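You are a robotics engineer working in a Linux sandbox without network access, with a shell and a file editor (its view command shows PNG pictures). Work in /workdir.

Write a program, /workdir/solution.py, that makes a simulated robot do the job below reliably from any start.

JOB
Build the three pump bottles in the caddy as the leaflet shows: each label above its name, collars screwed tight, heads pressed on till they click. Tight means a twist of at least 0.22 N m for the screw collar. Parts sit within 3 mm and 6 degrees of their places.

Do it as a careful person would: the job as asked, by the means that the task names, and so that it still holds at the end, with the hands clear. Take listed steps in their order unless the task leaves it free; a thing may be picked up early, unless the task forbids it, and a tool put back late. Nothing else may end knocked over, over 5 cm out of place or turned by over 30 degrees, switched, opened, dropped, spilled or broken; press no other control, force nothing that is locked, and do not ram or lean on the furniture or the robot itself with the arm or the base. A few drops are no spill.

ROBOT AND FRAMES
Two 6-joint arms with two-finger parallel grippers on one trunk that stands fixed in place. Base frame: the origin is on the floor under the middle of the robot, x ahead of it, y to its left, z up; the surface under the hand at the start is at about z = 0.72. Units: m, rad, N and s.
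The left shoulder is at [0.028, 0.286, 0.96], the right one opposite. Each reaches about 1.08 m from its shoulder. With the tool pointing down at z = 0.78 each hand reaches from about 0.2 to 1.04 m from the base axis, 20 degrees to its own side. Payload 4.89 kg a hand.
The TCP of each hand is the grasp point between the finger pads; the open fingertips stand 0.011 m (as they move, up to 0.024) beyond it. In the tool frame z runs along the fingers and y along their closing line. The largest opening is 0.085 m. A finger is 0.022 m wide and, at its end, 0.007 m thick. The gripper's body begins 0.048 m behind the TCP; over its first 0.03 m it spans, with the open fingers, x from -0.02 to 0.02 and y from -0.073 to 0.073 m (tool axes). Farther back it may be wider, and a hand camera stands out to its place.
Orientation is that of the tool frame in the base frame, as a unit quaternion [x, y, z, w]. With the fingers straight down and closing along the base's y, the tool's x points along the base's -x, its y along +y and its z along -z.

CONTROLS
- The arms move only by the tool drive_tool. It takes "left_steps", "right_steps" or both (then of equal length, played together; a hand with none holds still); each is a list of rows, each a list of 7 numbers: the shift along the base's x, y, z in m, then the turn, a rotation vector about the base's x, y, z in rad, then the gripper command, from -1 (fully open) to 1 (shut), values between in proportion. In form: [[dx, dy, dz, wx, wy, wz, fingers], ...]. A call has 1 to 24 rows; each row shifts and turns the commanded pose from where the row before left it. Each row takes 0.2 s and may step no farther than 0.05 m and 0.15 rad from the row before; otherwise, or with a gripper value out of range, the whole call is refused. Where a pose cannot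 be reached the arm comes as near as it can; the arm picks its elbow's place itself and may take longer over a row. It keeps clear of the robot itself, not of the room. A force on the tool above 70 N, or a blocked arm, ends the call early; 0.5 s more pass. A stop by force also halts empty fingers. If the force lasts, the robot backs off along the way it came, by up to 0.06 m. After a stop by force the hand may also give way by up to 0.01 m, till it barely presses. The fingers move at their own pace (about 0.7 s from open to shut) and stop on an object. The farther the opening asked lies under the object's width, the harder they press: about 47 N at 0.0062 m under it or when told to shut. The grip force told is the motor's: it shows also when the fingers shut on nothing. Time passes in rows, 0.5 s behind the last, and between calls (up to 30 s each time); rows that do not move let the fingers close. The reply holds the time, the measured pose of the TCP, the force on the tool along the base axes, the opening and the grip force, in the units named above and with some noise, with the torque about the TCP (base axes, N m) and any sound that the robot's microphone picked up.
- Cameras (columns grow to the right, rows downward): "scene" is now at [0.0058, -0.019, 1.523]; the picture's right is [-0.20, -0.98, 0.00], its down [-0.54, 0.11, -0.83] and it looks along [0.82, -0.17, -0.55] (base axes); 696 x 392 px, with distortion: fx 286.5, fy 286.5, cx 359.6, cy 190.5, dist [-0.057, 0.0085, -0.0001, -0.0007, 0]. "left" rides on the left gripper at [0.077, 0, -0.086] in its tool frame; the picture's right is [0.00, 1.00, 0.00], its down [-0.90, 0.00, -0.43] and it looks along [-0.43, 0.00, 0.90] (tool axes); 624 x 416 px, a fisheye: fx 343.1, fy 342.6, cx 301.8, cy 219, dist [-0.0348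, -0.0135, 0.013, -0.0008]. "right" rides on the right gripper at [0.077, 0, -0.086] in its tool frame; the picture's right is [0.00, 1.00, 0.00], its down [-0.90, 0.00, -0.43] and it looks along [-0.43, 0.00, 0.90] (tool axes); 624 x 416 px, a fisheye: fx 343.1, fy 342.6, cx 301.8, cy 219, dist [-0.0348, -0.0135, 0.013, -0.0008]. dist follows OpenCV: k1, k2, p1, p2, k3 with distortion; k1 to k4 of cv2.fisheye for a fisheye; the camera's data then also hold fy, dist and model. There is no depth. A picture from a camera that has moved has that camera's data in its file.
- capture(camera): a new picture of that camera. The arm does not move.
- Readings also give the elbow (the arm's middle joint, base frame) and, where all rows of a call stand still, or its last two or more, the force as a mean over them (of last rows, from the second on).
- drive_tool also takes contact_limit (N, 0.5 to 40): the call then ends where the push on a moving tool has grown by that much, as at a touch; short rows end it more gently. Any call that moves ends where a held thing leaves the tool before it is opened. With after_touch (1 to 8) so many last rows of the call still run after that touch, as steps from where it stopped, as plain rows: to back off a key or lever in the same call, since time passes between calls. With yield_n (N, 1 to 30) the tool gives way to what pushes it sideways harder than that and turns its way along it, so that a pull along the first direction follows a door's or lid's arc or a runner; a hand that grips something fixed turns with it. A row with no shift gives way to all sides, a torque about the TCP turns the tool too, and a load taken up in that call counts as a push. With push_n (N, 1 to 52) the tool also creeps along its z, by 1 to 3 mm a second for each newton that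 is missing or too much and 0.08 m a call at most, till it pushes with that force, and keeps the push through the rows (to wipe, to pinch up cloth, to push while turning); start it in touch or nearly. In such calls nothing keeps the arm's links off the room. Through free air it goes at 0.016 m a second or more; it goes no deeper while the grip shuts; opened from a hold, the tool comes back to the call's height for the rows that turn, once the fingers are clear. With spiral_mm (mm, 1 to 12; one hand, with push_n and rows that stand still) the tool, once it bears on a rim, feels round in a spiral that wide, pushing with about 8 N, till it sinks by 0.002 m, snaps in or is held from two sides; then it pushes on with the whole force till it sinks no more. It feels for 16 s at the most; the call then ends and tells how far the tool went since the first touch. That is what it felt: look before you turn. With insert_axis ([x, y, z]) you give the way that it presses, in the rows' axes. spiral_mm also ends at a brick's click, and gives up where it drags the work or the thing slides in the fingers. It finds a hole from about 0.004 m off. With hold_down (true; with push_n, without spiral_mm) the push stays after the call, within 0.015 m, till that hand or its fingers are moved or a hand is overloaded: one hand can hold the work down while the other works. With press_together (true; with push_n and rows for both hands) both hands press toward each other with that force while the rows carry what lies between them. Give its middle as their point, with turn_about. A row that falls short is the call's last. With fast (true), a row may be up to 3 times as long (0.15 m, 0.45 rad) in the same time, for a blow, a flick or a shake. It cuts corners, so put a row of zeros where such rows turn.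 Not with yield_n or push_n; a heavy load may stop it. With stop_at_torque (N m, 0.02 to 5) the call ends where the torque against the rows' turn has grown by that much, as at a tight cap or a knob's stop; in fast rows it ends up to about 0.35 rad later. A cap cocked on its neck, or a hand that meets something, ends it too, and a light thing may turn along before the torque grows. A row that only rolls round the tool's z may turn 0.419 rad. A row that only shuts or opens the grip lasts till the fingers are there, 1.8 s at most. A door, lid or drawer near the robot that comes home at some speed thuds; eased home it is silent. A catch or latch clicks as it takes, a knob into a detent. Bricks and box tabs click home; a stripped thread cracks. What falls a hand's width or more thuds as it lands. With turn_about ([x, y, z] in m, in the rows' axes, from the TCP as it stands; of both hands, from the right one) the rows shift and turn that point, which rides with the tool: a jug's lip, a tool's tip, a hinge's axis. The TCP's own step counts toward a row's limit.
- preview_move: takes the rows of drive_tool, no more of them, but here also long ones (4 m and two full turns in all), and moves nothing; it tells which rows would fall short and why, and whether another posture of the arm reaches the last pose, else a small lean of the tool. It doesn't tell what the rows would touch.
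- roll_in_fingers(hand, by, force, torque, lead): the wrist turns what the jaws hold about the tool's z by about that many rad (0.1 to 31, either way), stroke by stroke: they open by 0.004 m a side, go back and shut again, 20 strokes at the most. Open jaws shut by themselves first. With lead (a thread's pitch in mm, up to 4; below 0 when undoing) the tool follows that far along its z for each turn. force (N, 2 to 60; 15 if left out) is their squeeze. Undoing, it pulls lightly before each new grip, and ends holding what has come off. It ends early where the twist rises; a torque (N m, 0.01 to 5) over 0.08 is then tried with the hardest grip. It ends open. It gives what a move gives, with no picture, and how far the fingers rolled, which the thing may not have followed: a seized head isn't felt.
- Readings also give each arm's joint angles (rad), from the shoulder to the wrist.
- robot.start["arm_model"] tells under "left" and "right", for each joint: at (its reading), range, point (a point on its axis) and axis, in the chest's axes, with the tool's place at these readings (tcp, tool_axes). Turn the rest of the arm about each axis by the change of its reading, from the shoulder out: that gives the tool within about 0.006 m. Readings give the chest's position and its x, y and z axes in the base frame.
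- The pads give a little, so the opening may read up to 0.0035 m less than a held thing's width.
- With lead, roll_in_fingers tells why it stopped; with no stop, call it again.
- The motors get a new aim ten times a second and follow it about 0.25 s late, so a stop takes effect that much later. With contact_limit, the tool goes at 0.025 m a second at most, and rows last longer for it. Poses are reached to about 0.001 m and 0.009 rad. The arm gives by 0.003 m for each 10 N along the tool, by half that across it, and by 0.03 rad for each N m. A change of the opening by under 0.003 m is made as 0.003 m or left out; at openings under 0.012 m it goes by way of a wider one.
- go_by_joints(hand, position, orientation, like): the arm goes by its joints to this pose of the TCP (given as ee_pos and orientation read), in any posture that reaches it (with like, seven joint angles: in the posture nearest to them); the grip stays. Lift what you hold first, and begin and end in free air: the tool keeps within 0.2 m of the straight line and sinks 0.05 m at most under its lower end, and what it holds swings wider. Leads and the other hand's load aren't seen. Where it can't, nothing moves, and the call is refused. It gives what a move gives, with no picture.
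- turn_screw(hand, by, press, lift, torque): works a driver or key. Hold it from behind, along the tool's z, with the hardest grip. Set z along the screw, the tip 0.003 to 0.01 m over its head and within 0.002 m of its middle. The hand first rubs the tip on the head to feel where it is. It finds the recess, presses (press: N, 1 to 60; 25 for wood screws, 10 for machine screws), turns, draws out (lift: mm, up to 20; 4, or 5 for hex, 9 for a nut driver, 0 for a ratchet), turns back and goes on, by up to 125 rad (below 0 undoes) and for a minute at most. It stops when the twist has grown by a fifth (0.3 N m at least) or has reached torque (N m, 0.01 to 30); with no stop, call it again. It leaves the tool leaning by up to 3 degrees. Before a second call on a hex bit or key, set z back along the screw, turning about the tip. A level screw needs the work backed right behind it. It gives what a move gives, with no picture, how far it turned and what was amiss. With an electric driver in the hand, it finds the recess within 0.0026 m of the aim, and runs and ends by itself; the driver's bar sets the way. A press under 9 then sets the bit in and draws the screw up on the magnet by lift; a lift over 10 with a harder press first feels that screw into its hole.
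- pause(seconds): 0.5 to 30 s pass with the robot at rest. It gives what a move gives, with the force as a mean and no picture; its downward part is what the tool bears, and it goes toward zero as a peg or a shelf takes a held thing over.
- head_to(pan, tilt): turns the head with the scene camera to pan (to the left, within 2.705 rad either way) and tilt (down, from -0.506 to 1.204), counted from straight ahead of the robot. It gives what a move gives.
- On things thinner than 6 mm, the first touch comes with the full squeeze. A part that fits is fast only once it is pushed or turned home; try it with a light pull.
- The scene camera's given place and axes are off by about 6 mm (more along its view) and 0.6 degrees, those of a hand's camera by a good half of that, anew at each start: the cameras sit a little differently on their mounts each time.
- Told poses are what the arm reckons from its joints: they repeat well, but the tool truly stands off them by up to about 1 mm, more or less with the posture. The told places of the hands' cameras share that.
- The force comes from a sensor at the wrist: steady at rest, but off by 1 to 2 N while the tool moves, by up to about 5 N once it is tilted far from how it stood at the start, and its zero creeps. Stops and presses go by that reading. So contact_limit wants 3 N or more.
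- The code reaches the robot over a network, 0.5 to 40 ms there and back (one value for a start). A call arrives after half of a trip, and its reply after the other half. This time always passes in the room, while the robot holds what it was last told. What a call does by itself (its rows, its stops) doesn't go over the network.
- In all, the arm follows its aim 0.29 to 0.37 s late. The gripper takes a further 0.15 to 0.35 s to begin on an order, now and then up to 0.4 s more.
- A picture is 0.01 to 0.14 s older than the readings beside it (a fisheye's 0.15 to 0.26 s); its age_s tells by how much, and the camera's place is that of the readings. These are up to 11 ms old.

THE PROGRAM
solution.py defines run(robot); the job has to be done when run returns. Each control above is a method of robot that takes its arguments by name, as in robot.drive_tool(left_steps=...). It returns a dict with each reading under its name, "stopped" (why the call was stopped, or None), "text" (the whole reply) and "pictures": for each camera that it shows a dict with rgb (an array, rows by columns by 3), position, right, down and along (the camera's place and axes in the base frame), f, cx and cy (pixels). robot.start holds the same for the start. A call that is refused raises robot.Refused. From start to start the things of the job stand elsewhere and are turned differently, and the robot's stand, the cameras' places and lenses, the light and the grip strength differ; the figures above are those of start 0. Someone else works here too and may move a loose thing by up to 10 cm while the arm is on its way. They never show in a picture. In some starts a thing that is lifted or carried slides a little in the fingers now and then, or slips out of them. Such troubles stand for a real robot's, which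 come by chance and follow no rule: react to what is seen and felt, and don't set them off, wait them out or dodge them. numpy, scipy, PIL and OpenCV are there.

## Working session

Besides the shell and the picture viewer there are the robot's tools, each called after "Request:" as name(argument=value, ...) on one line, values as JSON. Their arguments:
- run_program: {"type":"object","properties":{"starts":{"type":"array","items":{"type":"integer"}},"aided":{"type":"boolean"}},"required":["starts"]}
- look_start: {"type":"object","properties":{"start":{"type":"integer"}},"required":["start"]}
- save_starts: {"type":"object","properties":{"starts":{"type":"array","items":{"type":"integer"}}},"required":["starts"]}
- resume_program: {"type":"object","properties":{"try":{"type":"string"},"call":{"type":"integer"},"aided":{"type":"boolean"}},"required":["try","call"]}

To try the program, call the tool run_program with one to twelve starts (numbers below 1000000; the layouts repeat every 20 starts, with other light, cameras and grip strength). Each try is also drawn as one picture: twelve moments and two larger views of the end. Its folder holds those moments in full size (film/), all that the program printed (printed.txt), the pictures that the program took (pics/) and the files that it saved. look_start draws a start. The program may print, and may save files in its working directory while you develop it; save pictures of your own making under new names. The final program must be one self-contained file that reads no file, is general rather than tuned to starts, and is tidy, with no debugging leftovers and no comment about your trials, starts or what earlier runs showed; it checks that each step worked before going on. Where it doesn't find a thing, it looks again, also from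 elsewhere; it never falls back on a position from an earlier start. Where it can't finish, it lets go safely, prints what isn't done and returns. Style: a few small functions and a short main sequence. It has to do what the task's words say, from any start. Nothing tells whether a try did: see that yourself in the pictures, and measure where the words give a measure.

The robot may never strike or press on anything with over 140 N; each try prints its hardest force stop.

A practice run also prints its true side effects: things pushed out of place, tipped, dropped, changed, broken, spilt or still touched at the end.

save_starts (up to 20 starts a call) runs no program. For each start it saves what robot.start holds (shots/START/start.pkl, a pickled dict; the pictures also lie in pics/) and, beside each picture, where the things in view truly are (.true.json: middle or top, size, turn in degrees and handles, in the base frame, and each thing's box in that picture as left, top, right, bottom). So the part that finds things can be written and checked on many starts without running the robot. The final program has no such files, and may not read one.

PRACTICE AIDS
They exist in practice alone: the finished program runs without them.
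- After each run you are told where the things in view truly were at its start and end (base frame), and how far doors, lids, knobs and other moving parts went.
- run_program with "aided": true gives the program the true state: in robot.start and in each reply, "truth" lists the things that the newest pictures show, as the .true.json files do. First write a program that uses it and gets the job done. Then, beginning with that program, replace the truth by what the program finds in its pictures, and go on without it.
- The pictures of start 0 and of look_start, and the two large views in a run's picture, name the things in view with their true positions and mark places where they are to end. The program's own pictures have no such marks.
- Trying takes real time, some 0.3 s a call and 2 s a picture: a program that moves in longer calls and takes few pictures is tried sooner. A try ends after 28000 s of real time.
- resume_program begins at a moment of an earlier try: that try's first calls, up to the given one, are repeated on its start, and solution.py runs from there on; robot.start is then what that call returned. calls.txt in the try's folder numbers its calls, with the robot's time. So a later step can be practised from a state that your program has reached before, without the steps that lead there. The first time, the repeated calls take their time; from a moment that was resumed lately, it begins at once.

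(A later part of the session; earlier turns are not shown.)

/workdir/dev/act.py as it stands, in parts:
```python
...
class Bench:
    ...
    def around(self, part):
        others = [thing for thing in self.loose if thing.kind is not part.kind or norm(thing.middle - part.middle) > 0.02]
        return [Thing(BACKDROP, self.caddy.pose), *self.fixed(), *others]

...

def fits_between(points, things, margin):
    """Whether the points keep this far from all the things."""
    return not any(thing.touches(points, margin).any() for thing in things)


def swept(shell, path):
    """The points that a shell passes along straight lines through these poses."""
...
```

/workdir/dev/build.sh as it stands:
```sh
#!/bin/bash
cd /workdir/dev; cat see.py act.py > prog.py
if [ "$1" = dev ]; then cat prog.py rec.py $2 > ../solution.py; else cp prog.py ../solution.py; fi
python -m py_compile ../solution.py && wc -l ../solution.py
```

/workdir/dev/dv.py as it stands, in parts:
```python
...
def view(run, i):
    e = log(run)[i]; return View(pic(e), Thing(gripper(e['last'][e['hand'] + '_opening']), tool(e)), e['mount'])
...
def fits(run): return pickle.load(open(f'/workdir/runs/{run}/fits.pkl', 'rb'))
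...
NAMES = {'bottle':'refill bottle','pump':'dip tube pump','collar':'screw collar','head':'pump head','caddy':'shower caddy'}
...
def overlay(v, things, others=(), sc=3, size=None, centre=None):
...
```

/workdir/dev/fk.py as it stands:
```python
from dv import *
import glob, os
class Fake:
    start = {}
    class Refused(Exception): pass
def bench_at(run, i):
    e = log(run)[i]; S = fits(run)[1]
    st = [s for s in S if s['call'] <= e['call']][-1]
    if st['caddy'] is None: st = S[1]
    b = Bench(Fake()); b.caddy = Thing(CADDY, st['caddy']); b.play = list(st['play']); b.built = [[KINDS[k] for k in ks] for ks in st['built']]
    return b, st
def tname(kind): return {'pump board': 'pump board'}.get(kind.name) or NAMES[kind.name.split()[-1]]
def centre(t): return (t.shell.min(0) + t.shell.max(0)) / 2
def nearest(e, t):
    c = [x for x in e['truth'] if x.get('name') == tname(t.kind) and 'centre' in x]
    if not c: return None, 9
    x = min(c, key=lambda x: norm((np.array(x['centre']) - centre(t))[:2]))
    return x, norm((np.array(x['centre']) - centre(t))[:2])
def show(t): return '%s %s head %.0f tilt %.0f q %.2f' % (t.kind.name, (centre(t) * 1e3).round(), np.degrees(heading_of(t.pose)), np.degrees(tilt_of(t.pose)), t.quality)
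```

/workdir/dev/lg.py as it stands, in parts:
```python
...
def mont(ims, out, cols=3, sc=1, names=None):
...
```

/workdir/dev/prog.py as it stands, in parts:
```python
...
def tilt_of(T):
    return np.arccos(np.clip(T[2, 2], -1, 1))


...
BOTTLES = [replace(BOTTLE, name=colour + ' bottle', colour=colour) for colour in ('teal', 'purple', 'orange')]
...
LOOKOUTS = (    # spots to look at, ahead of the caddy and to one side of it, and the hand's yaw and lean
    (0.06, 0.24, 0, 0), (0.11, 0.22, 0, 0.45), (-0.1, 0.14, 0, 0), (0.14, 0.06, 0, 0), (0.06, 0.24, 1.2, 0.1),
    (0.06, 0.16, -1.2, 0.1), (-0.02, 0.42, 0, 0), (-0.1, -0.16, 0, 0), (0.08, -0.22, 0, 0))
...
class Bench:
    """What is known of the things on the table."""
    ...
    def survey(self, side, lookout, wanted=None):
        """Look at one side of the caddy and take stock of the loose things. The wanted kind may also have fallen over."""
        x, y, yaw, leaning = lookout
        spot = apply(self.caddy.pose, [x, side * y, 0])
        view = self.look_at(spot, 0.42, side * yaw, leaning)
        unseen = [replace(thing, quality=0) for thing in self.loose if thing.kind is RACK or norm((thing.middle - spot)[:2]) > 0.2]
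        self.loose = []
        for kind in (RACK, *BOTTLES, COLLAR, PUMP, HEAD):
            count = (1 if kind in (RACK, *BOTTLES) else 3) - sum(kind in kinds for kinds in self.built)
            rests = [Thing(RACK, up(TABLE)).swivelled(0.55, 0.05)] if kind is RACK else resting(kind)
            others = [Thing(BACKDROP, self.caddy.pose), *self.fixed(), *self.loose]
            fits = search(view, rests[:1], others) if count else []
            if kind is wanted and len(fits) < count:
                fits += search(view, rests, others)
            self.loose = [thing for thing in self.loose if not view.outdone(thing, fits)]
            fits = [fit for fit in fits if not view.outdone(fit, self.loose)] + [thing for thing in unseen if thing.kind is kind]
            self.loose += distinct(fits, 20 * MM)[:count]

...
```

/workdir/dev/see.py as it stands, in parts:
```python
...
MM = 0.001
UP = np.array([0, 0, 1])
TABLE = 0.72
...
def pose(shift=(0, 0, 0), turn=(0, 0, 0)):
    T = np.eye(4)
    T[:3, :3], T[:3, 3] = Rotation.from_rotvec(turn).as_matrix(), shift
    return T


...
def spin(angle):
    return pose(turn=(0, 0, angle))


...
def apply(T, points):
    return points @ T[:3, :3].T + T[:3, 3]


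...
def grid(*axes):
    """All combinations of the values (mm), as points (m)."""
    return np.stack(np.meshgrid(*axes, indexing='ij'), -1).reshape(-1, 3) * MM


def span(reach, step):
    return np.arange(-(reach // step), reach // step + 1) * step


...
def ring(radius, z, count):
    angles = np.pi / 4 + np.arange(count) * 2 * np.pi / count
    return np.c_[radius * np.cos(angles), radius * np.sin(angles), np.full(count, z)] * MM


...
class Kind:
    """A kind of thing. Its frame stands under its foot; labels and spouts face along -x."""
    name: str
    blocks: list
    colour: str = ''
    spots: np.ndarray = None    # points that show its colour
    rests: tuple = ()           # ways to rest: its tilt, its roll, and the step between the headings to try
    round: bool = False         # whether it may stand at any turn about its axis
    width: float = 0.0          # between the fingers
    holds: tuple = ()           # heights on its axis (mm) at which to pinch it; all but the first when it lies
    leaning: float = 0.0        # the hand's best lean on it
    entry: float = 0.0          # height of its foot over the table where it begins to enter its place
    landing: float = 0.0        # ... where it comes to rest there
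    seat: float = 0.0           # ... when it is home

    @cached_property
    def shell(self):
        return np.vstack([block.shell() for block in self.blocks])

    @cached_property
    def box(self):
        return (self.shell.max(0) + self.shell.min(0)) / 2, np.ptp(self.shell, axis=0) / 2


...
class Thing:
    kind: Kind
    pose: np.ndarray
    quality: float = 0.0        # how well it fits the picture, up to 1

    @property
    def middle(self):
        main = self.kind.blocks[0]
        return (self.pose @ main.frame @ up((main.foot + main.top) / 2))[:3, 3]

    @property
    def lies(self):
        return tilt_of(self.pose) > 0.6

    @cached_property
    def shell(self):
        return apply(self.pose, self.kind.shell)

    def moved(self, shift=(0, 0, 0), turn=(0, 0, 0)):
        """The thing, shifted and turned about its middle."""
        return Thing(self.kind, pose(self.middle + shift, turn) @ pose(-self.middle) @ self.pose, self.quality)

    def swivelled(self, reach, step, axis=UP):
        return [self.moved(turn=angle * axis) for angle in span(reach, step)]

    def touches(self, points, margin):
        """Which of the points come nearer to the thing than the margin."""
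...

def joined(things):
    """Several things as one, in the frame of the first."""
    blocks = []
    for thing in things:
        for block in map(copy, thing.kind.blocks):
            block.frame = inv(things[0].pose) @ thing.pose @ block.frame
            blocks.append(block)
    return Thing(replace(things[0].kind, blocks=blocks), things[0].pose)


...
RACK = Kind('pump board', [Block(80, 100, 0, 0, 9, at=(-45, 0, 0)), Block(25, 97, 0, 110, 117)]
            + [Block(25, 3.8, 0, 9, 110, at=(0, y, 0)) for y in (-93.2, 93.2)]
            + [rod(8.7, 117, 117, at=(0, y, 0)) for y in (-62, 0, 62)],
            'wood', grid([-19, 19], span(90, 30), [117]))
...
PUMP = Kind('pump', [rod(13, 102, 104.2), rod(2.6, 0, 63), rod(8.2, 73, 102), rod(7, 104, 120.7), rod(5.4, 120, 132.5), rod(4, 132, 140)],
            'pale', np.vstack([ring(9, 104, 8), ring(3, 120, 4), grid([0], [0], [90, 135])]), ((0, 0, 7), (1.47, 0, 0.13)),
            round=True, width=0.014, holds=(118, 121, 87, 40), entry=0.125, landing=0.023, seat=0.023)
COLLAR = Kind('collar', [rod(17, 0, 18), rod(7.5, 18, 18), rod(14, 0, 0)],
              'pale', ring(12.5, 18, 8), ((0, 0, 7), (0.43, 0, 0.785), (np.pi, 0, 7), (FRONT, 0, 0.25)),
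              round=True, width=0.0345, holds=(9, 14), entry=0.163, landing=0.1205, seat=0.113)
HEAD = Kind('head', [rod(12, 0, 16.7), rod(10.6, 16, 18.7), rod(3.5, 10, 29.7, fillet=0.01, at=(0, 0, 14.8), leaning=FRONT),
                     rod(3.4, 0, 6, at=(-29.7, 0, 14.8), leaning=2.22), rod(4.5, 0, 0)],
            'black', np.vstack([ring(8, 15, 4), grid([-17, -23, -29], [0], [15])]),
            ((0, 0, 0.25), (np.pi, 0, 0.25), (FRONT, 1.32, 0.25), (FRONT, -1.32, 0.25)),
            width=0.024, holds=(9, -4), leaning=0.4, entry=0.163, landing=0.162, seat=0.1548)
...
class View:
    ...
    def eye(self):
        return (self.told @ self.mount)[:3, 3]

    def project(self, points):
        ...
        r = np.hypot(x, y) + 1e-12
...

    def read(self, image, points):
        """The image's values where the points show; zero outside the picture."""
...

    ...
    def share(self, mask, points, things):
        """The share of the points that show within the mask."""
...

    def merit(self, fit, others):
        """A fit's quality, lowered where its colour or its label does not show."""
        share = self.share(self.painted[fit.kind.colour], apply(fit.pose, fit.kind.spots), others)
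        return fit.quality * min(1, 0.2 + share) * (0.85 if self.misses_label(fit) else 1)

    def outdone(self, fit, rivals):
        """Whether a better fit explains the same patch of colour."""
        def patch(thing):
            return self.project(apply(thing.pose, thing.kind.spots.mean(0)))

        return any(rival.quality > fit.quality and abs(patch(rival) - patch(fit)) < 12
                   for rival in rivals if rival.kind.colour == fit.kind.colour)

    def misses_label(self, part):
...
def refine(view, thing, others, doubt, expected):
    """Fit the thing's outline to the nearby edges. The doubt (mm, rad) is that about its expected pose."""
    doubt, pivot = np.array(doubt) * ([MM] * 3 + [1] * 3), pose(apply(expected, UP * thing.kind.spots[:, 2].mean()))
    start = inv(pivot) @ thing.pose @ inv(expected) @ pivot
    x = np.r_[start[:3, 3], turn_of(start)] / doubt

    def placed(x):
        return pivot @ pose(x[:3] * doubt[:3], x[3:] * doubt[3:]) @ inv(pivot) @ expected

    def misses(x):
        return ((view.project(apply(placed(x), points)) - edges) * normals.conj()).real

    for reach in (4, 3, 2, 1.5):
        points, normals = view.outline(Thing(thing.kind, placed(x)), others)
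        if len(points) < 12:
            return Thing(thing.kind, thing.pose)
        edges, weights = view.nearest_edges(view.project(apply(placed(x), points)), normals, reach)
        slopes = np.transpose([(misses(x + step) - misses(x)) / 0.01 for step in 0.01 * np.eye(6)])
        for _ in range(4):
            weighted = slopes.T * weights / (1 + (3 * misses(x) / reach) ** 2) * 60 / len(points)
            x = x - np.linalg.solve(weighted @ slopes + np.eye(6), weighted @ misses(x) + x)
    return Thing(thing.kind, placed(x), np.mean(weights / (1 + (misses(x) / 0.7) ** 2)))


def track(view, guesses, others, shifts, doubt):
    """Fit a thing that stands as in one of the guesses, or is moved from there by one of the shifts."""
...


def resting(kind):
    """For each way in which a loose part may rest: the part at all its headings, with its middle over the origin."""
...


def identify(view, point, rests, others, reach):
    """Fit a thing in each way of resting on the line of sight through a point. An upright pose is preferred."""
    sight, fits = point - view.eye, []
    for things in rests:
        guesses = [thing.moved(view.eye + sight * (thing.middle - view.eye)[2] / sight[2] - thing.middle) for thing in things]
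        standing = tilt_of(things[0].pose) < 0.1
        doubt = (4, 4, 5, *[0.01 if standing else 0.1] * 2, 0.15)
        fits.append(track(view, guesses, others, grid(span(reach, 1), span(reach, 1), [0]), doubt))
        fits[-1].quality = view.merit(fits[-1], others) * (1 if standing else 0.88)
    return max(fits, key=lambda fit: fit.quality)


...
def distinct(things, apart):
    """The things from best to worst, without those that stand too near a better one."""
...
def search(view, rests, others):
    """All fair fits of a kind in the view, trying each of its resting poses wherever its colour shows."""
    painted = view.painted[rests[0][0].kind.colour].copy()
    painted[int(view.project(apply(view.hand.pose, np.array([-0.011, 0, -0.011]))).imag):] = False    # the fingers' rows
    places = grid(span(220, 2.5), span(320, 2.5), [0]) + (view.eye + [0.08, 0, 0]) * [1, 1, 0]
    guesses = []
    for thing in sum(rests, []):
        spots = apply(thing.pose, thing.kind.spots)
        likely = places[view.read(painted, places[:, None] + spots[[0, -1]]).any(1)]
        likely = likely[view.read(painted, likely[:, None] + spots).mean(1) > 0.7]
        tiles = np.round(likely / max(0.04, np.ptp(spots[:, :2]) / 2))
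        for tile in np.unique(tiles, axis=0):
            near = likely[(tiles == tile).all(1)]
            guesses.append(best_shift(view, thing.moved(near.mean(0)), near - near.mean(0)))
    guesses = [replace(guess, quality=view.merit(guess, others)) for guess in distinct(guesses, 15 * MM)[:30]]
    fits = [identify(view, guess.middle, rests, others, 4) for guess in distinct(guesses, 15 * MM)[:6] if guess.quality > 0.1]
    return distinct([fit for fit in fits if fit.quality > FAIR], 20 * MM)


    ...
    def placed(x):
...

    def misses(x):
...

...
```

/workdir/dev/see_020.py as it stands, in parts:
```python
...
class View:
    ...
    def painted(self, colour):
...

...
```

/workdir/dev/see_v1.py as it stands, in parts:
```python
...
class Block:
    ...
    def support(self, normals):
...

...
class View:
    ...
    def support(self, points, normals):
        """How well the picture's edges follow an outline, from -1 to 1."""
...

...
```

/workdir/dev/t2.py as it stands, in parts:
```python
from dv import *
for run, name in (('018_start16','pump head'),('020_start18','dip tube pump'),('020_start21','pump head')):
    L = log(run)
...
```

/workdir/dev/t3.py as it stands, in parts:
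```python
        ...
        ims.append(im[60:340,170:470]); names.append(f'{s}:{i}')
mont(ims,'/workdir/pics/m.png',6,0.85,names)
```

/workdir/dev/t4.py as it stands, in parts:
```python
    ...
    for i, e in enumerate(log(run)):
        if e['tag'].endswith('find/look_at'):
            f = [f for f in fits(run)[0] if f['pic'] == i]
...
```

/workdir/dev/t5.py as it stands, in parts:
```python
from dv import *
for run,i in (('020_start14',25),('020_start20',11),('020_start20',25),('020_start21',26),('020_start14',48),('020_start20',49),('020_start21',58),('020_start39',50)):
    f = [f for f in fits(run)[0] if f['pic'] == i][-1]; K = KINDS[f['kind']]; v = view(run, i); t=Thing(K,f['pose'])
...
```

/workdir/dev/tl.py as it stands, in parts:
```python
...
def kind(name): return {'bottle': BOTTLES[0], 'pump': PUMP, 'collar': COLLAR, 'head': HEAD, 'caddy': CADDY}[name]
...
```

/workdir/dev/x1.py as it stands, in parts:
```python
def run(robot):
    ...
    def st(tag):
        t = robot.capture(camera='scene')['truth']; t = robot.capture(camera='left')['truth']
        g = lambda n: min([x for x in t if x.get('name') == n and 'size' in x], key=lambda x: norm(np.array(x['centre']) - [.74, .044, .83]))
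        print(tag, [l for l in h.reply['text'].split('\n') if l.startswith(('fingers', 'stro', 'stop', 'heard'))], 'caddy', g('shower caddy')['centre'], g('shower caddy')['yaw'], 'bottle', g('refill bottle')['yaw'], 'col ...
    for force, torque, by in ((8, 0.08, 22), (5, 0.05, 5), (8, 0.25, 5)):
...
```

```bash
cd /workdir/dev; export OMP_NUM_THREADS=1 OPENBLAS_NUM_THREADS=1; cat > t7.py <<'E'
from fk import *
import prog, inspect as I
src = I.getsource(Bench.survey).replace('kind is wanted', 'True'); import textwrap; exec(textwrap.dedent(src), prog.__dict__); Bench.survey = prog.survey
for run in sys.argv[1:]:
    L = log(run); idx = [i for i, e in enumerate(L) if e['tag'] == 'look_at']
    found = {}
    for i in idx[:5]:
        e = L[i]; b, st = bench_at(run, i); b.built = [[BOTTLES[0]], [BOTTLES[1]], []]; v = view(run, i); b.look_at = lambda *a: v
        t0 = time.time(); b.survey(1, LOOKOUTS[0]); out = []
        for t in b.loose:
            x, d = nearest(e, t)
            if d > 0.015 or abs(np.degrees(tilt_of(t.pose)) - (x.get('tilt') or 0)) > 15: out.append('FALSE ' + show(t) + ' (near %s %.0f)' % (x and x.get('tilt'), d * 1e3))
            else: found.setdefault((x['name'], tuple(np.round(x['centre'], 2))), []).append('%d:%.2f' % (i, t.quality))
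        print(run, i, '%.0fs' % (time.time() - t0), out, flush=True)
    seen = {}
    for i in idx[:5]:
        for x in L[i]['truth']:
            if x.get('name') in NAMES.values() and 'centre' in x and x['name'] != 'shower caddy' and (x.get('tilt') or 0) > 15: seen[x['name'], tuple(np.round(x['centre'], 2))] = x
    for k, x in seen.items(): print('   ', x['name'], x['centre'], x.get('tilt'), found.get(k))
E
(timeout 560 python t7.py 021_start1 021_start4 021_start7 > /tmp/a0.txt 2>&1 & timeout 560 python t7.py 021_start8 021_start10 > /tmp/a1.txt 2>&1; wait); cat /tmp/a0.txt /tmp/a1.txt | cut -c1-330
```

```text
021_start1 42 43s []
021_start1 43 45s ['FALSE collar [ 702. -220.  744.] head -89 tilt 91 q 0.58 (near 0 444)', 'FALSE collar [ 778. -184.  741.] head -82 tilt 92 q 0.47 (near 0 401)', 'FALSE collar [ 690. -184.  745.] head 179 tilt 91 q 0.46 (near 0 410)']
021_start1 44 43s ['FALSE head [ 707. -233.  734.] head -159 tilt 179 q 0.49 (near 0 5)']
021_start1 45 63s ['FALSE collar [443. 107. 742.] head 180 tilt 83 q 0.59 (near 0 234)']
021_start1 46 37s ['FALSE collar [ 727. -106.  745.] head 91 tilt 90 q 0.61 (near 0 327)', 'FALSE collar [444. 195. 739.] head -180 tilt 82 q 0.60 (near 0 176)', 'FALSE collar [ 444. -388.  742.] head 180 tilt 81 q 0.59 (near 0 688)', 'FALSE head [ 724. -170.  734.] head 128 tilt 0 q 0.50 (near 0 22)', 'FALSE head [483. -15. 735
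    dip tube pump [0.707, -0.129, 0.736] 80 ['43:0.50', '44:0.53', '45:0.54', '46:0.49']
    refill bottle [0.751, 0.406, 0.749] 95 ['42:0.73', '45:0.73']
    dip tube pump [0.753, -0.199, 0.738] 84 ['43:0.51', '46:0.48']
    pump head [0.48, -0.01, 0.729] 180 ['45:0.70']
021_start4 41 47s ['FALSE collar [671.  41. 743.] head -180 tilt 91 q 0.59 (near 0 21)']
021_start4 42 38s ['FALSE orange bottle [866. -81. 749.] head 152 tilt 87 q 0.45 (near 97 87)', 'FALSE head [ 805. -423.  735.] head 134 tilt 0 q 0.48 (near 90 6)', 'FALSE head [ 803. -450.  734.] head -175 tilt 0 q 0.47 (near 90 5)']
021_start4 43 50s ['FALSE collar [ 702. -222.  743.] head 178 tilt 91 q 0.61 (near 0 257)']
021_start4 44 55s ['FALSE collar [443. 238. 742.] head -179 tilt 82 q 0.61 (near 0 294)', 'FALSE collar [ 444. -328.  742.] head -180 tilt 82 q 0.60 (near 0 415)']
021_start4 45 51s ['FALSE collar [ 444. -535.  742.] head -180 tilt 82 q 0.59 (near 0 603)', 'FALSE collar [ 444. -494.  741.] head 180 tilt 83 q 0.59 (near 0 565)']
    refill bottle [0.821, -0.007, 0.751] 97 ['41:0.75', '43:0.60']
    dip tube pump [0.631, -0.636, 0.73] 84 ['42:0.59']
    screw collar [0.76, 0.125, 0.747] 90 ['43:0.57']
    pump head [0.81, -0.421, 0.738] 90 None
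    screw collar [0.203, -1.446, 0.018] 90 None
    pump head [0.804, -0.445, 0.738] 90 None
021_start7 39 52s ['FALSE collar [640. 277. 743.] head -10 tilt 89 q 0.52 (near 0 23)']
021_start7 40 31s ['FALSE collar [ 739. -383.  746.] head -146 tilt 89 q 0.56 (near 180 633)', 'FALSE collar [657. 105. 746.] head -180 tilt 94 q 0.47 (near 180 174)']
021_start8 41 49s ['FALSE collar [ 583. -103.  737.] head 0 tilt 0 q 0.64 (near 180 6)', 'FALSE collar [813.  83. 735.] head 0 tilt 0 q 0.56 (near 180 3)']
021_start8 42 52s ['FALSE collar [707. -55. 744.] head -180 tilt 94 q 0.86 (near 180 138)', 'FALSE collar [707. -94. 746.] head -178 tilt 95 q 0.67 (near 180 129)', 'FALSE collar [ 581. -113.  736.] head 0 tilt 0 q 0.62 (near 180 6)']
021_start8 43 46s ['FALSE collar [ 708. -221.  743.] head -180 tilt 91 q 0.87 (near 180 172)', 'FALSE collar [707. -30. 745.] head -180 tilt 91 q 0.86 (near 180 149)']
021_start8 44 49s ['FALSE collar [ 579. -106.  736.] head -0 tilt 0 q 0.75 (near 180 1)', 'FALSE collar [ 446. -331.  742.] head -180 tilt 82 q 0.59 (near 180 260)']
021_start8 45 57s ['FALSE collar [ 445. -304.  744.] head -0 tilt 98 q 0.73 (near 180 238)', 'FALSE collar [ 444. -146.  741.] head 180 tilt 81 q 0.63 (near 180 140)']
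    refill bottle [0.814, -0.005, 0.751] 86 ['41:0.56', '43:0.65']
    dip tube pump [0.638, -0.402, 0.731] 83 ['42:0.58', '43:0.54', '45:0.57']
    screw collar [0.579, -0.107, 0.729] 180 ['45:0.64']
    pump head [0.756, -0.195, 0.753] 90 None
    screw collar [0.81, 0.084, 0.738] 180 None
    pump head [0.789, -0.449, 0.738] 180 ['42:0.69']
021_start10 42 45s ['FALSE collar [560. 195. 735.] head 0 tilt 0 q 0.72 (near 180 1)']
021_start10 43 45s ['FALSE collar [ 605. -242.  744.] head -93 tilt 93 q 0.53 (near 90 386)', 'FALSE collar [ 734. -387.  744.] head 50 tilt 90 q 0.47 (near 90 541)']
021_start10 44 50s ['FALSE collar [654. -84. 743.] head 179 tilt 92 q 0.87 (near 90 229)', 'FALSE collar [655. -27. 743.] head 180 tilt 92 q 0.81 (near 90 172)', 'FALSE collar [560. 193. 732.] head 0 tilt 0 q 0.65 (near 180 2)', 'FALSE head [ 723. -250.  736.] head -170 tilt 0 q 0.62 (near 180 3)']
021_start10 45 72s ['FALSE collar [395. 359. 743.] head -180 tilt 82 q 0.60 (near 0 153)']
021_start10 46 60s ['FALSE collar [ 695. -133.  743.] head -90 tilt 91 q 0.87 (near 90 285)', 'FALSE collar [ 393. -392.  741.] head 180 tilt 83 q 0.59 (near 90 583)', 'FALSE collar [ 393. -465.  742.] head 180 tilt 83 q 0.58 (near 90 651)', 'FALSE head [ 713. -166.  735.] head 162 tilt 175 q 0.54 (near 90 9)']
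    dip tube pump [0.588, -0.242, 0.731] 83 ['43:0.58', '44:0.53']
    refill bottle [0.672, 0.391, 0.745] 90 ['42:0.76', '45:0.69']
    dip tube pump [0.651, -0.106, 0.773] 94 None
    pump head [0.722, -0.248, 0.738] 180 ['43:0.67', '46:0.67']
    screw collar [0.559, 0.195, 0.729] 180 ['45:0.67']
    screw collar [0.626, 0.143, 0.747] 90 ['42:0.59']
    pump head [0.704, -0.166, 0.744] 90 ['45:0.46']
```

```bash
cd /workdir/dev; python - <<'E'
s=open('see.py').read()
def rep(a,b):
    global s
    assert s.count(a)==1,(s.count(a),a)
    s=s.replace(a,b)
rep('''    return Thing(thing.kind, placed(x), np.mean(weights / (1 + (misses(x) / 0.7) ** 2)))
''','''    support = weights / (1 + (misses(x) / 0.7) ** 2)
    sides = (normals * np.exp(1j * span(1.6, 0.4))[:, None]).real ** 4     # edges must be found all round
    return Thing(thing.kind, placed(x), min(support.mean(), 1.5 * np.min(sides @ support / (sides.sum(1) + 1))))
''')
rep('''def joined(things):''','''def fits_between(points, things, margin):
    """Whether the points keep this far from all the things."""
    return not any(thing.touches(points, margin).any() for thing in things)


def joined(things):''')
rep('''        fits[-1].quality = view.merit(fits[-1], others) * (1 if standing else 0.88)
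''','''        odds = (1 if standing else 0.88) * (1 if fits_between(fits[-1].shell, others, -8 * MM) else 0.5)
        fits[-1].quality = view.merit(fits[-1], others) * odds
''')
rep('''    guesses = [replace(guess, quality=view.merit(guess, others)) for guess in distinct(guesses, 15 * MM)[:30]]
''','''    guesses = distinct([guess for guess in guesses if fits_between(guess.middle[None], others, 0)], 15 * MM)
    guesses = [replace(guess, quality=view.merit(guess, others)) for guess in guesses[:30]]
''')
open('see.py','w').write(s)
s=open('act.py').read()
rep('''def fits_between(points, things, margin):
    """Whether the points keep this far from all the things."""
    return not any(thing.touches(points, margin).any() for thing in things)


''','')
open('act.py','w').write(s)
E
./build.sh; export OMP_NUM_THREADS=1 OPENBLAS_NUM_THREADS=1
cat > t8.py <<'E'
from fk import *
ims=[];names=[]
for run in sys.argv[2:]:
    L = log(run); idx = [i for i, e in enumerate(L) if e['tag'] == 'look_at']
    for i in idx[5:]:
        e = L[i]; b, st = bench_at(run, i); b.built = [[BOTTLES[0]], [BOTTLES[1]], []]; v = view(run, i); b.look_at = lambda *a: v
        c = [x for x in e['truth'] if x.get('name') in NAMES.values() and 'centre' in x and x['name'] != 'shower caddy']
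        x = min(c, key=lambda x: abs(v.project(np.array(x['centre'])) - (302 + 219j) - 0) if (x.get('tilt') or 0) > 15 else 999)
        K = {'refill bottle': BOTTLES[2], 'dip tube pump': PUMP, 'screw collar': COLLAR, 'pump head': HEAD}[x['name']]
        rk = [r for r in e['truth'] if r.get('name') == 'pump board' and 'centre' in r]
        if rk: b.loose = [Thing(RACK, pose([*rk[0]['centre'][:2], TABLE], [0, 0, np.radians(rk[0]['yaw'] + 90)]) @ pose([0.045, 0, 0]))]
        part = Thing(K, np.eye(4)); part = part.moved(np.array(x['centre']) - part.middle)
        t0 = time.time(); others = b.around(part); rests = resting(K); reach = 8 if K in (COLLAR, BOTTLES[2]) else 24
        each = [identify(v, part.middle, [r], others, reach) for r in rests]; r = max(each, key=lambda t: t.quality)
        print(run[4:], i, x['name'], x['centre'], x['yaw'], x['tilt'], '->', show(r), np.round([t.quality for t in each], 2), '%.0fs' % (time.time() - t0), flush=True)
        ims.append(overlay(v, [r], others, sc=2, size=400)); names.append('%s %d' % (run[4:], i))
mont(ims, '/workdir/pics/m%s.png' % sys.argv[1], 5, 0.65, names)
E
(timeout 560 python t8.py 0 021_start1 021_start4 021_start7 > /tmp/a0.txt 2>&1 & timeout 560 python t8.py 1 021_start8 021_start10 > /tmp/a1.txt 2>&1; wait); cat /tmp/a0.txt /tmp/a1.txt | cut -c1-330
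```

```text
1104 ../solution.py
start1 47 dip tube pump [0.753, -0.199, 0.738] 89.0 84 -> pump [ 686. -153.  803.] head -0 tilt 0 q 0.25 [0.25 0.25] 2s
start1 48 refill bottle [0.751, 0.406, 0.749] 87.0 95 -> orange bottle [753. 404. 750.] head 112 tilt 95 q 0.68 [0.13 0.68] 1s
start1 49 dip tube pump [0.753, -0.199, 0.738] 89.0 84 -> pump [ 766. -200.  729.] head -172 tilt 87 q 0.29 [0.17 0.29] 2s
start1 50 pump head [0.48, -0.01, 0.729] 51.0 180 -> head [478. -11. 736.] head -38 tilt 178 q 0.55 [0.45 0.55 0.29 0.21] 3s
start4 46 refill bottle [0.821, -0.007, 0.751] 90.0 97 -> orange bottle [817.  -3. 752.] head -55 tilt 97 q 0.48 [0.1  0.48] 1s
start4 47 dip tube pump [0.631, -0.636, 0.73] 95.0 84 -> pump [ 647. -633.  732.] head -167 tilt 88 q 0.28 [0.04 0.28] 2s
start4 48 screw collar [0.76, 0.125, 0.747] -141.0 90 -> collar [762. 124. 744.] head -51 tilt 92 q 0.48 [0.35 0.25 0.15 0.48] 0s
start4 49 pump head [0.81, -0.421, 0.738] -31.0 90 -> head [ 809. -421.  735.] head -121 tilt 91 q 0.63 [0.44 0.08 0.63 0.34] 3s
start4 50 pump head [0.81, -0.421, 0.738] -31.0 90 -> head [ 809. -421.  736.] head -121 tilt 90 q 0.65 [0.39 0.07 0.65 0.35] 3s
start7 44 dip tube pump [0.879, -0.163, 0.73] 140.0 84 -> pump [ 879. -163.  732.] head -132 tilt 86 q 0.51 [0.12 0.51] 2s
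start7 45 refill bottle [0.801, 0.214, 0.752] 171.0 98 -> orange bottle [797. 211. 753.] head 22 tilt 98 q 0.71 [0.17 0.71] 1s
start7 46 refill bottle [0.801, 0.214, 0.752] 171.0 98 -> orange bottle [798. 210. 753.] head 22 tilt 98 q 0.66 [0.15 0.66] 1s
start8 46 refill bottle [0.814, -0.005, 0.751] 55.0 86 -> orange bottle [819. -10. 751.] head 146 tilt 87 q 0.57 [0.07 0.57] 1s
start8 47 pump head [0.789, -0.449, 0.738] -114.0 180 -> head [ 799. -451.  731.] head 145 tilt 0 q 0.54 [0.54 0.14 0.32 0.4 ] 3s
start8 48 pump head [0.756, -0.195, 0.753] -95.0 90 -> head [ 779. -198.  735.] head -172 tilt 0 q 0.00 [0. 0. 0. 0.] 1s
start8 49 pump head [0.756, -0.195, 0.753] -95.0 90 -> head [ 758. -184.  735.] head 172 tilt 0 q 0.00 [0. 0. 0. 0.] 1s
start8 50 screw collar [0.81, 0.084, 0.738] -84.0 180 -> collar [813.  84. 741.] head -177 tilt 29 q 0.45 [0.43 0.45 0.35 0.34] 0s
start8 51 pump head [0.789, -0.449, 0.738] -114.0 180 -> head [ 792. -450.  732.] head 143 tilt 0 q 0.49 [0.49 0.12 0.4  0.45] 3s
start10 47 pump head [0.722, -0.248, 0.738] -94.0 180 -> head [ 732. -248.  730.] head 173 tilt 0 q 0.58 [0.58 0.14 0.27 0.28] 3s
start10 48 refill bottle [0.672, 0.391, 0.745] 136.0 90 -> orange bottle [676. 388. 747.] head 136 tilt 90 q 0.62 [0.16 0.62] 1s
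start10 49 dip tube pump [0.651, -0.106, 0.773] 92.0 94 -> pump [ 617. -113.  805.] head 0 tilt 0 q 0.23 [0.23 0.03] 1s
start10 50 pump head [0.722, -0.248, 0.738] -94.0 180 -> head [ 727. -247.  732.] head 174 tilt 0 q 0.46 [0.46 0.12 0.23 0.23] 3s
start10 51 screw collar [0.626, 0.143, 0.747] -174.0 90 -> collar [630. 142. 742.] head -84 tilt 91 q 0.52 [0.35 0.33 0.25 0.52] 1s
start10 52 screw collar [0.626, 0.143, 0.747] -174.0 90 -> collar [629. 143. 742.] head -85 tilt 89 q 0.49 [0.29 0.27 0.18 0.49] 0s
start10 53 pump head [0.704, -0.166, 0.744] 90.0 90 -> head [ 713. -169.  736.] head 148 tilt 177 q 0.35 [0.32 0.35 0.18 0.18] 3s
```

View /workdir/pics/m0.png

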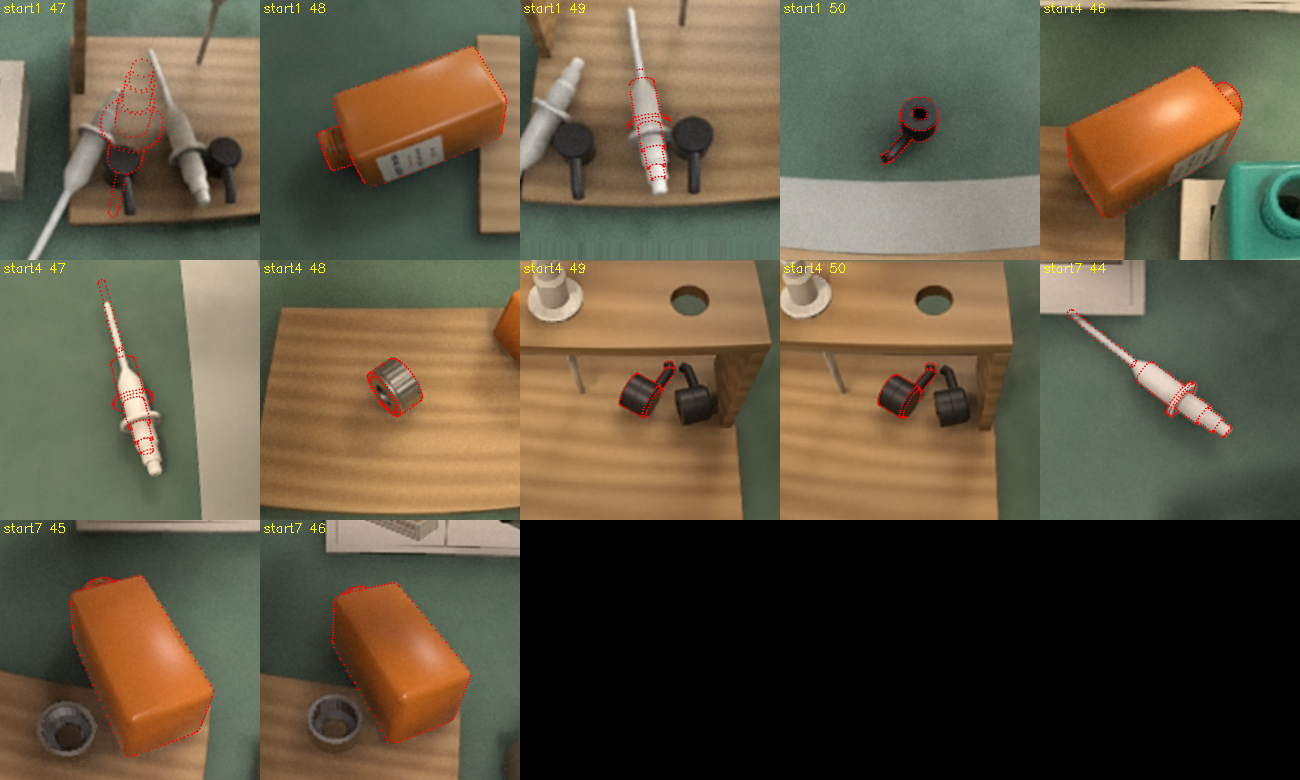

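View /workdir/pics/m1.png

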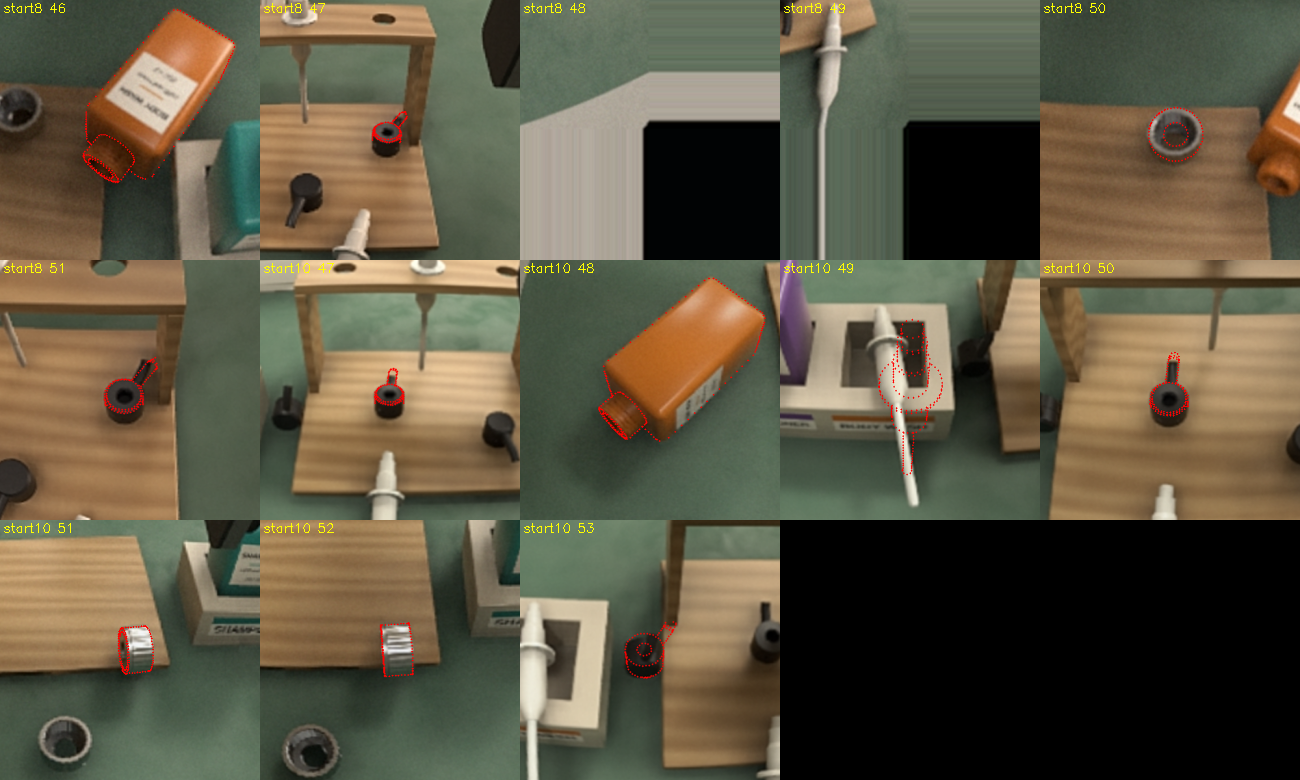

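```bash
cd /workdir/dev; export OMP_NUM_THREADS=1 OPENBLAS_NUM_THREADS=1
sed -i "s/'black', np.vstack(\[ring(8, 15, 4), grid(\[-17, -23, -29\], \[0\], \[15\])\])/'black', np.vstack([ring(7, 9, 4), grid([-17, -23, -28], [0], [13])])/" see.py; ./build.sh
cat > /tmp/q.py <<'E'
import sys; sys.path.insert(0,'/workdir/dev')
from fk import *
ims=[];names=[]
cases=[]
for run in ('021_start7','021_start8','021_start10','021_start1','021_start4'):
    L=log(run); idx=[i for i,e in enumerate(L) if e['tag']=='look_at'][5:]
    for i in idx:
        v=view(run,i)
        for x in L[i]['truth']:
            if x.get('name')=='screw collar' and 'centre' in x and abs(v.project(np.array(x['centre']))-(302+219j))<170 and x.get('tilt') in (0,180): cases.append((run,i,x))
for run,i,x in cases:
    v=view(run,i); out=[]
    for r in resting(COLLAR)[:3]:
        p=np.array(x['centre']); sight=p-v.eye
        g=[t.moved(v.eye+sight*(t.middle-v.eye)[2]/sight[2]-t.middle) for t in r]
        f=track(v,g,[],grid(span(8,1),span(8,1),[0]),(4,4,5,*[0.01 if tilt_of(r[0].pose)<.1 else .1]*2,.15))
        sh=[v.share(v.painted['pale'],apply(f.pose,s),[]) for s in (ring(12.5,18,8),ring(14.5,12,8),ring(15.5,9,8))]
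        out.append('q%.2f sh %s'%(f.quality,np.round(sh,1)))
        if abs(np.degrees(tilt_of(f.pose))-x['tilt'])<15 and x['tilt']==180: ims.append(overlay(v,[f],sc=4,size=300)); names.append(run[4:]+' %d'%i)
    print(run[4:],i,x['tilt'],out)
mont(ims,'/workdir/pics/m.png',5,1,names)
E
python /tmp/q.py
```

```text
1104 ../solution.py
start7 45 180 ['q0.58 sh [0.4 0.9 0.8]', 'q0.62 sh [0.5 1.  1. ]', 'q0.65 sh [0.9 0.6 0.8]']
start7 46 180 ['q0.62 sh [0.2 0.6 0.4]', 'q0.48 sh [0.4 0.4 0.4]', 'q0.72 sh [0.4 0.4 0.5]']
start8 46 180 ['q0.45 sh [0.2 0.4 0.2]', 'q0.47 sh [0.5 0.1 0.2]', 'q0.57 sh [0.4 0.4 0.4]']
start8 48 180 ['q0.56 sh [0.4 0.8 0.5]', 'q0.36 sh [0.6 0.9 0.6]', 'q0.66 sh [0.2 0.4 0.5]']
start8 48 180 ['q0.46 sh [0.4 0.1 0. ]', 'q0.47 sh [0.1 0.  0. ]', 'q0.55 sh [0.2 0.  0. ]']
start8 50 180 ['q0.52 sh [0.6 0.9 0.5]', 'q0.54 sh [0.8 1.  0.8]', 'q0.70 sh [0.4 0.4 0.5]']
start10 51 180 ['q0.68 sh [0.4 0.9 0.5]', 'q0.50 sh [0.8 0.6 0.6]', 'q0.82 sh [0.4 0.4 0.5]']
```

View /workdir/pics/m.png

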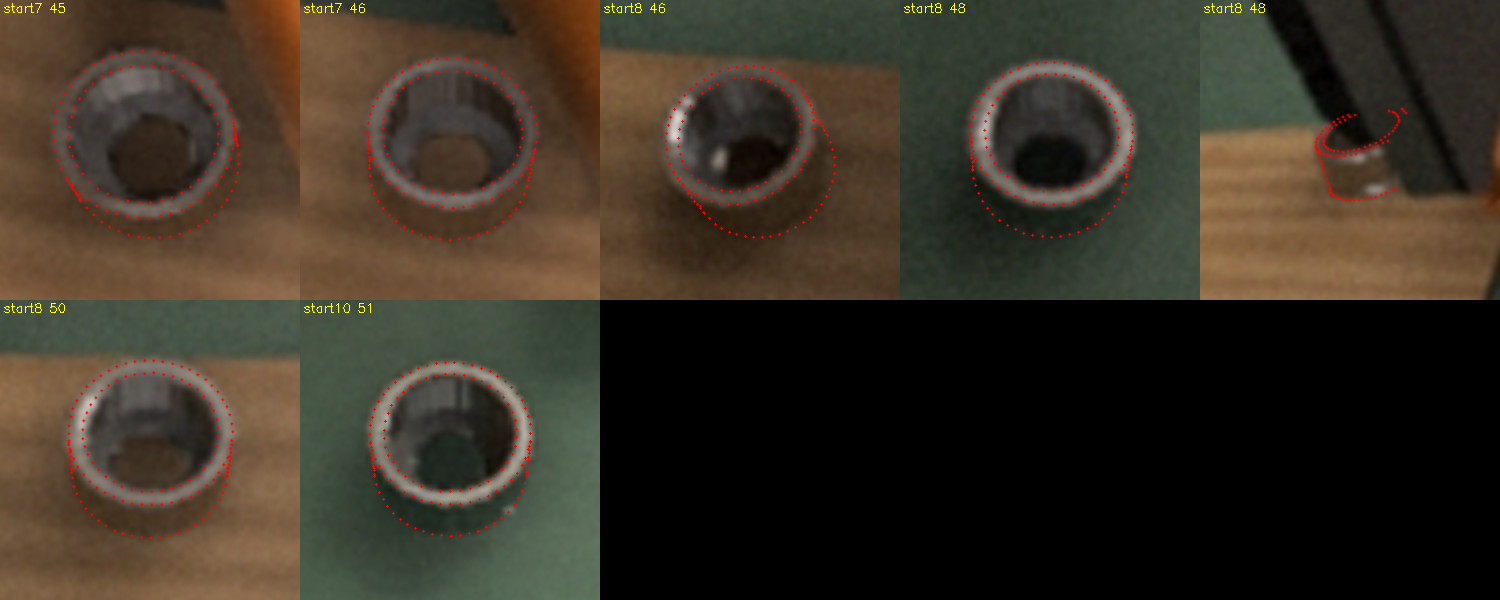

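```bash
cd /workdir/dev; export OMP_NUM_THREADS=1 OPENBLAS_NUM_THREADS=1; python - <<'E'
s=open('see.py').read()
def rep(a,b):
    global s
    assert s.count(a)==1,(s.count(a),a)
    s=s.replace(a,b)
rep('''    @cached_property
    def shell(self):
        return apply(self.pose, self.kind.shell)
''','''    @property
    def spots(self):
        """The upper ones of the points that show its colour."""
        spots = apply(self.pose, self.kind.spots)
        return spots[spots[:, 2] > np.median(spots[:, 2]) - 5 * MM]

    @cached_property
    def shell(self):
        return apply(self.pose, self.kind.shell)
''')
rep("'pale', ring(12.5, 18, 8), ((0","'pale', np.vstack([ring(12.5, 18, 8), ring(15.5, 0, 8)]), ((0")
rep("self.share(self.painted[fit.kind.colour], apply(fit.pose, fit.kind.spots), others)","self.share(self.painted[fit.kind.colour], fit.spots, others)")
rep('''        def patch(thing):
            return self.project(apply(thing.pose, thing.kind.spots.mean(0)))

        return any(rival.quality > fit.quality and abs(patch(rival) - patch(fit)) < 12
                   for rival in rivals if rival.kind.colour == fit.kind.colour)
''','''        return any(rival.quality > fit.quality and abs(self.project(rival.spots).mean() - self.project(fit.spots).mean()) < 12
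                   for rival in rivals if rival.kind.colour == fit.kind.colour)
''')
rep("pose(apply(expected, UP * thing.kind.spots[:, 2].mean()))","pose(Thing(thing.kind, expected).spots.mean(0))")
rep("        spots = apply(thing.pose, thing.kind.spots)\n        likely","        spots = thing.spots\n        likely")
open('see.py','w').write(s)
E
grep -n "spots" see.py; ./build.sh; sed -i 's/reach = 8 if K in (COLLAR, BOTTLES\[2\]) else 24/reach = {PUMP: 38, HEAD: 16}.get(K, 8)/' t8.py
(timeout 560 python t8.py 0 021_start1 021_start4 021_start7 > /tmp/a0.txt 2>&1 & timeout 560 python t8.py 1 021_start8 021_start10 > /tmp/a1.txt 2>&1; wait); cat /tmp/a0.txt /tmp/a1.txt | cut -c1-330 | grep -v bottle
```

```text
161:    spots: np.ndarray = None    # points that show its colour
196:    def spots(self):
198:        spots = apply(self.pose, self.kind.spots)
199:        return spots[spots[:, 2] > np.median(spots[:, 2]) - 5 * MM]
327:        share = self.share(self.painted[fit.kind.colour], fit.spots, others)
332:        return any(rival.quality > fit.quality and abs(self.project(rival.spots).mean() - self.project(fit.spots).mean()) < 12
371:    doubt, pivot = np.array(doubt) * ([MM] * 3 + [1] * 3), pose(Thing(thing.kind, expected).spots.mean(0))
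448:        spots = thing.spots
449:        likely = places[view.read(painted, places[:, None] + spots[[0, -1]]).any(1)]
450:        likely = likely[view.read(painted, likely[:, None] + spots).mean(1) > 0.7]
451:        tiles = np.round(likely / max(0.04, np.ptp(spots[:, :2]) / 2))
1107 ../solution.py
start1 47 dip tube pump [0.753, -0.199, 0.738] 89.0 84 -> pump [ 735. -157.  744.] head -31 tilt 86 q 0.21 [0.21 0.21] 5s
start1 49 dip tube pump [0.753, -0.199, 0.738] 89.0 84 -> pump [ 760. -201.  728.] head -172 tilt 87 q 0.33 [0.09 0.33] 6s
start1 50 pump head [0.48, -0.01, 0.729] 51.0 180 -> head [478. -11. 736.] head -38 tilt 178 q 0.57 [0.46 0.57 0.29 0.21] 2s
start4 47 dip tube pump [0.631, -0.636, 0.73] 95.0 84 -> pump [ 633. -638.  727.] head -168 tilt 85 q 0.43 [0.04 0.43] 5s
start4 48 screw collar [0.76, 0.125, 0.747] -141.0 90 -> collar [767. 123. 736.] head 0 tilt 0 q 0.35 [0.35 0.25 0.06 0.3 ] 0s
start4 49 pump head [0.81, -0.421, 0.738] -31.0 90 -> head [ 810. -421.  735.] head -121 tilt 91 q 0.63 [0.27 0.31 0.63 0.39] 2s
start4 50 pump head [0.81, -0.421, 0.738] -31.0 90 -> head [ 809. -421.  736.] head -121 tilt 90 q 0.65 [0.38 0.26 0.65 0.35] 2s
start7 44 dip tube pump [0.879, -0.163, 0.73] 140.0 84 -> pump [ 879. -163.  733.] head -133 tilt 85 q 0.48 [0.18 0.48] 5s
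start8 47 pump head [0.789, -0.449, 0.738] -114.0 180 -> head [ 799. -451.  731.] head 146 tilt 0 q 0.55 [0.55 0.44 0.26 0.39] 2s
start8 48 pump head [0.756, -0.195, 0.753] -95.0 90 -> head [ 779. -198.  735.] head -172 tilt 0 q 0.00 [0. 0. 0. 0.] 1s
start8 49 pump head [0.756, -0.195, 0.753] -95.0 90 -> head [ 776. -213.  735.] head 158 tilt 0 q 0.00 [0. 0. 0. 0.] 1s
start8 50 screw collar [0.81, 0.084, 0.738] -84.0 180 -> collar [813.  84. 737.] head -180 tilt 179 q 0.62 [0.43 0.45 0.62 0.29] 0s
start8 51 pump head [0.789, -0.449, 0.738] -114.0 180 -> head [ 788. -453.  731.] head 125 tilt 178 q 0.61 [0.49 0.61 0.4  0.26] 2s
start10 47 pump head [0.722, -0.248, 0.738] -94.0 180 -> head [ 732. -248.  730.] head 173 tilt 0 q 0.58 [0.58 0.56 0.35 0.35] 2s
start10 49 dip tube pump [0.651, -0.106, 0.773] 92.0 94 -> pump [ 617. -113.  805.] head 0 tilt 0 q 0.21 [0.21 0.05] 1s
start10 50 pump head [0.722, -0.248, 0.738] -94.0 180 -> head [ 726. -247.  732.] head 176 tilt 179 q 0.60 [0.45 0.6  0.27 0.29] 2s
start10 51 screw collar [0.626, 0.143, 0.747] -174.0 90 -> collar [629. 140. 741.] head -93 tilt 88 q 0.40 [0.35 0.33 0.3  0.4 ] 0s
start10 52 screw collar [0.626, 0.143, 0.747] -174.0 90 -> collar [627. 143. 742.] head 95 tilt 91 q 0.57 [0.29 0.23 0.22 0.57] 0s
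start10 53 pump head [0.704, -0.166, 0.744] 90.0 90 -> head [ 713. -170.  736.] head 147 tilt 177 q 0.39 [0.33 0.39 0.21 0.22] 2s
```

```bash
cd /workdir/dev; export OMP_NUM_THREADS=1 OPENBLAS_NUM_THREADS=1
cat > /tmp/q.py <<'E'
import sys; sys.path.insert(0,'/workdir/dev')
from fk import *
ims=[];names=[]
for run,i,c,h in (('021_start1',49,[.753,-.199,.738],-172),('021_start4',47,[.631,-.636,.73],-168),('021_start7',44,[.879,-.163,.73],-133),('021_start10',47,[.588,-.242,.731],-2),('021_start1',47,[.707,-.129,.736],14)):
    v=view(run,i); t=Thing(PUMP,spin(np.radians(h))@pose(turn=(0,1.47,0))); t=t.moved(np.array(c)-centre(t))
    f=track(v,t.swivelled(.1,.03),[],grid(span(5,1),span(5,1),[0]),(4,4,5,.1,.1,.15)); print(show(f))
    ims.append(overlay(v,[f],sc=3,size=560)); names.append(run[4:]+' %d'%i)
mont(ims[:3],'/workdir/pics/m.png',3,1,names)
# upright heads: ratio of the upside-down hypothesis
for run in ('020_start2','020_start9','020_start14','020_start18','020_start39','020_start24'):
    out=[]
    for i,e in enumerate(log(run)):
        ff=[f for f in fits(run)[0] if f['pic']==i and f['kind'] in('head',)]
        if ff and (e['tag'].endswith('find/look_at') or e['tag']=='bring/pick' and log(run)[i-1]['tag']!='bring/pick'):
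            v=view(run,i); p=Thing(HEAD,ff[-1]['pose']).middle; q=[identify(v,p,[r],[],6).quality for r in resting(HEAD)[:2]]
            out.append('%s %.2f/%.2f'%(e['tag'][-4:],q[0],q[1]/.88))
    print(run,out)
E
python /tmp/q.py
```

```text
pump [ 755. -202.  737.] head -172 tilt 84 q 0.51
pump [ 632. -638.  729.] head -167 tilt 84 q 0.58
pump [ 880. -164.  731.] head -133 tilt 84 q 0.62
pump [ 589. -244.  732.] head -3 tilt 84 q 0.69
pump [ 709. -134.  738.] head 19 tilt 84 q 0.25
020_start2 ['k_at 0.72/0.58', 'pick 0.67/0.59', 'k_at 0.71/0.59', 'pick 0.64/0.56', 'k_at 0.70/0.66', 'pick 0.65/0.59']
020_start9 ['k_at 0.68/0.58', 'pick 0.62/0.55', 'k_at 0.67/0.67', 'pick 0.69/0.57', 'k_at 0.66/0.57', 'pick 0.64/0.56']
020_start14 ['k_at 0.63/0.61', 'pick 0.66/0.58', 'k_at 0.62/0.60', 'pick 0.66/0.56', 'k_at 0.64/0.62', 'pick 0.67/0.55']
020_start18 []
020_start39 ['k_at 0.61/0.61', 'pick 0.63/0.53', 'k_at 0.61/0.57', 'k_at 0.60/0.57', 'k_at 0.58/0.57', 'pick 0.62/0.55', 'k_at 0.61/0.59', 'pick 0.63/0.54']
020_start24 ['k_at 0.69/0.66', 'pick 0.65/0.54', 'k_at 0.66/0.64', 'pick 0.65/0.53', 'k_at 0.65/0.64', 'pick 0.61/0.53']
```

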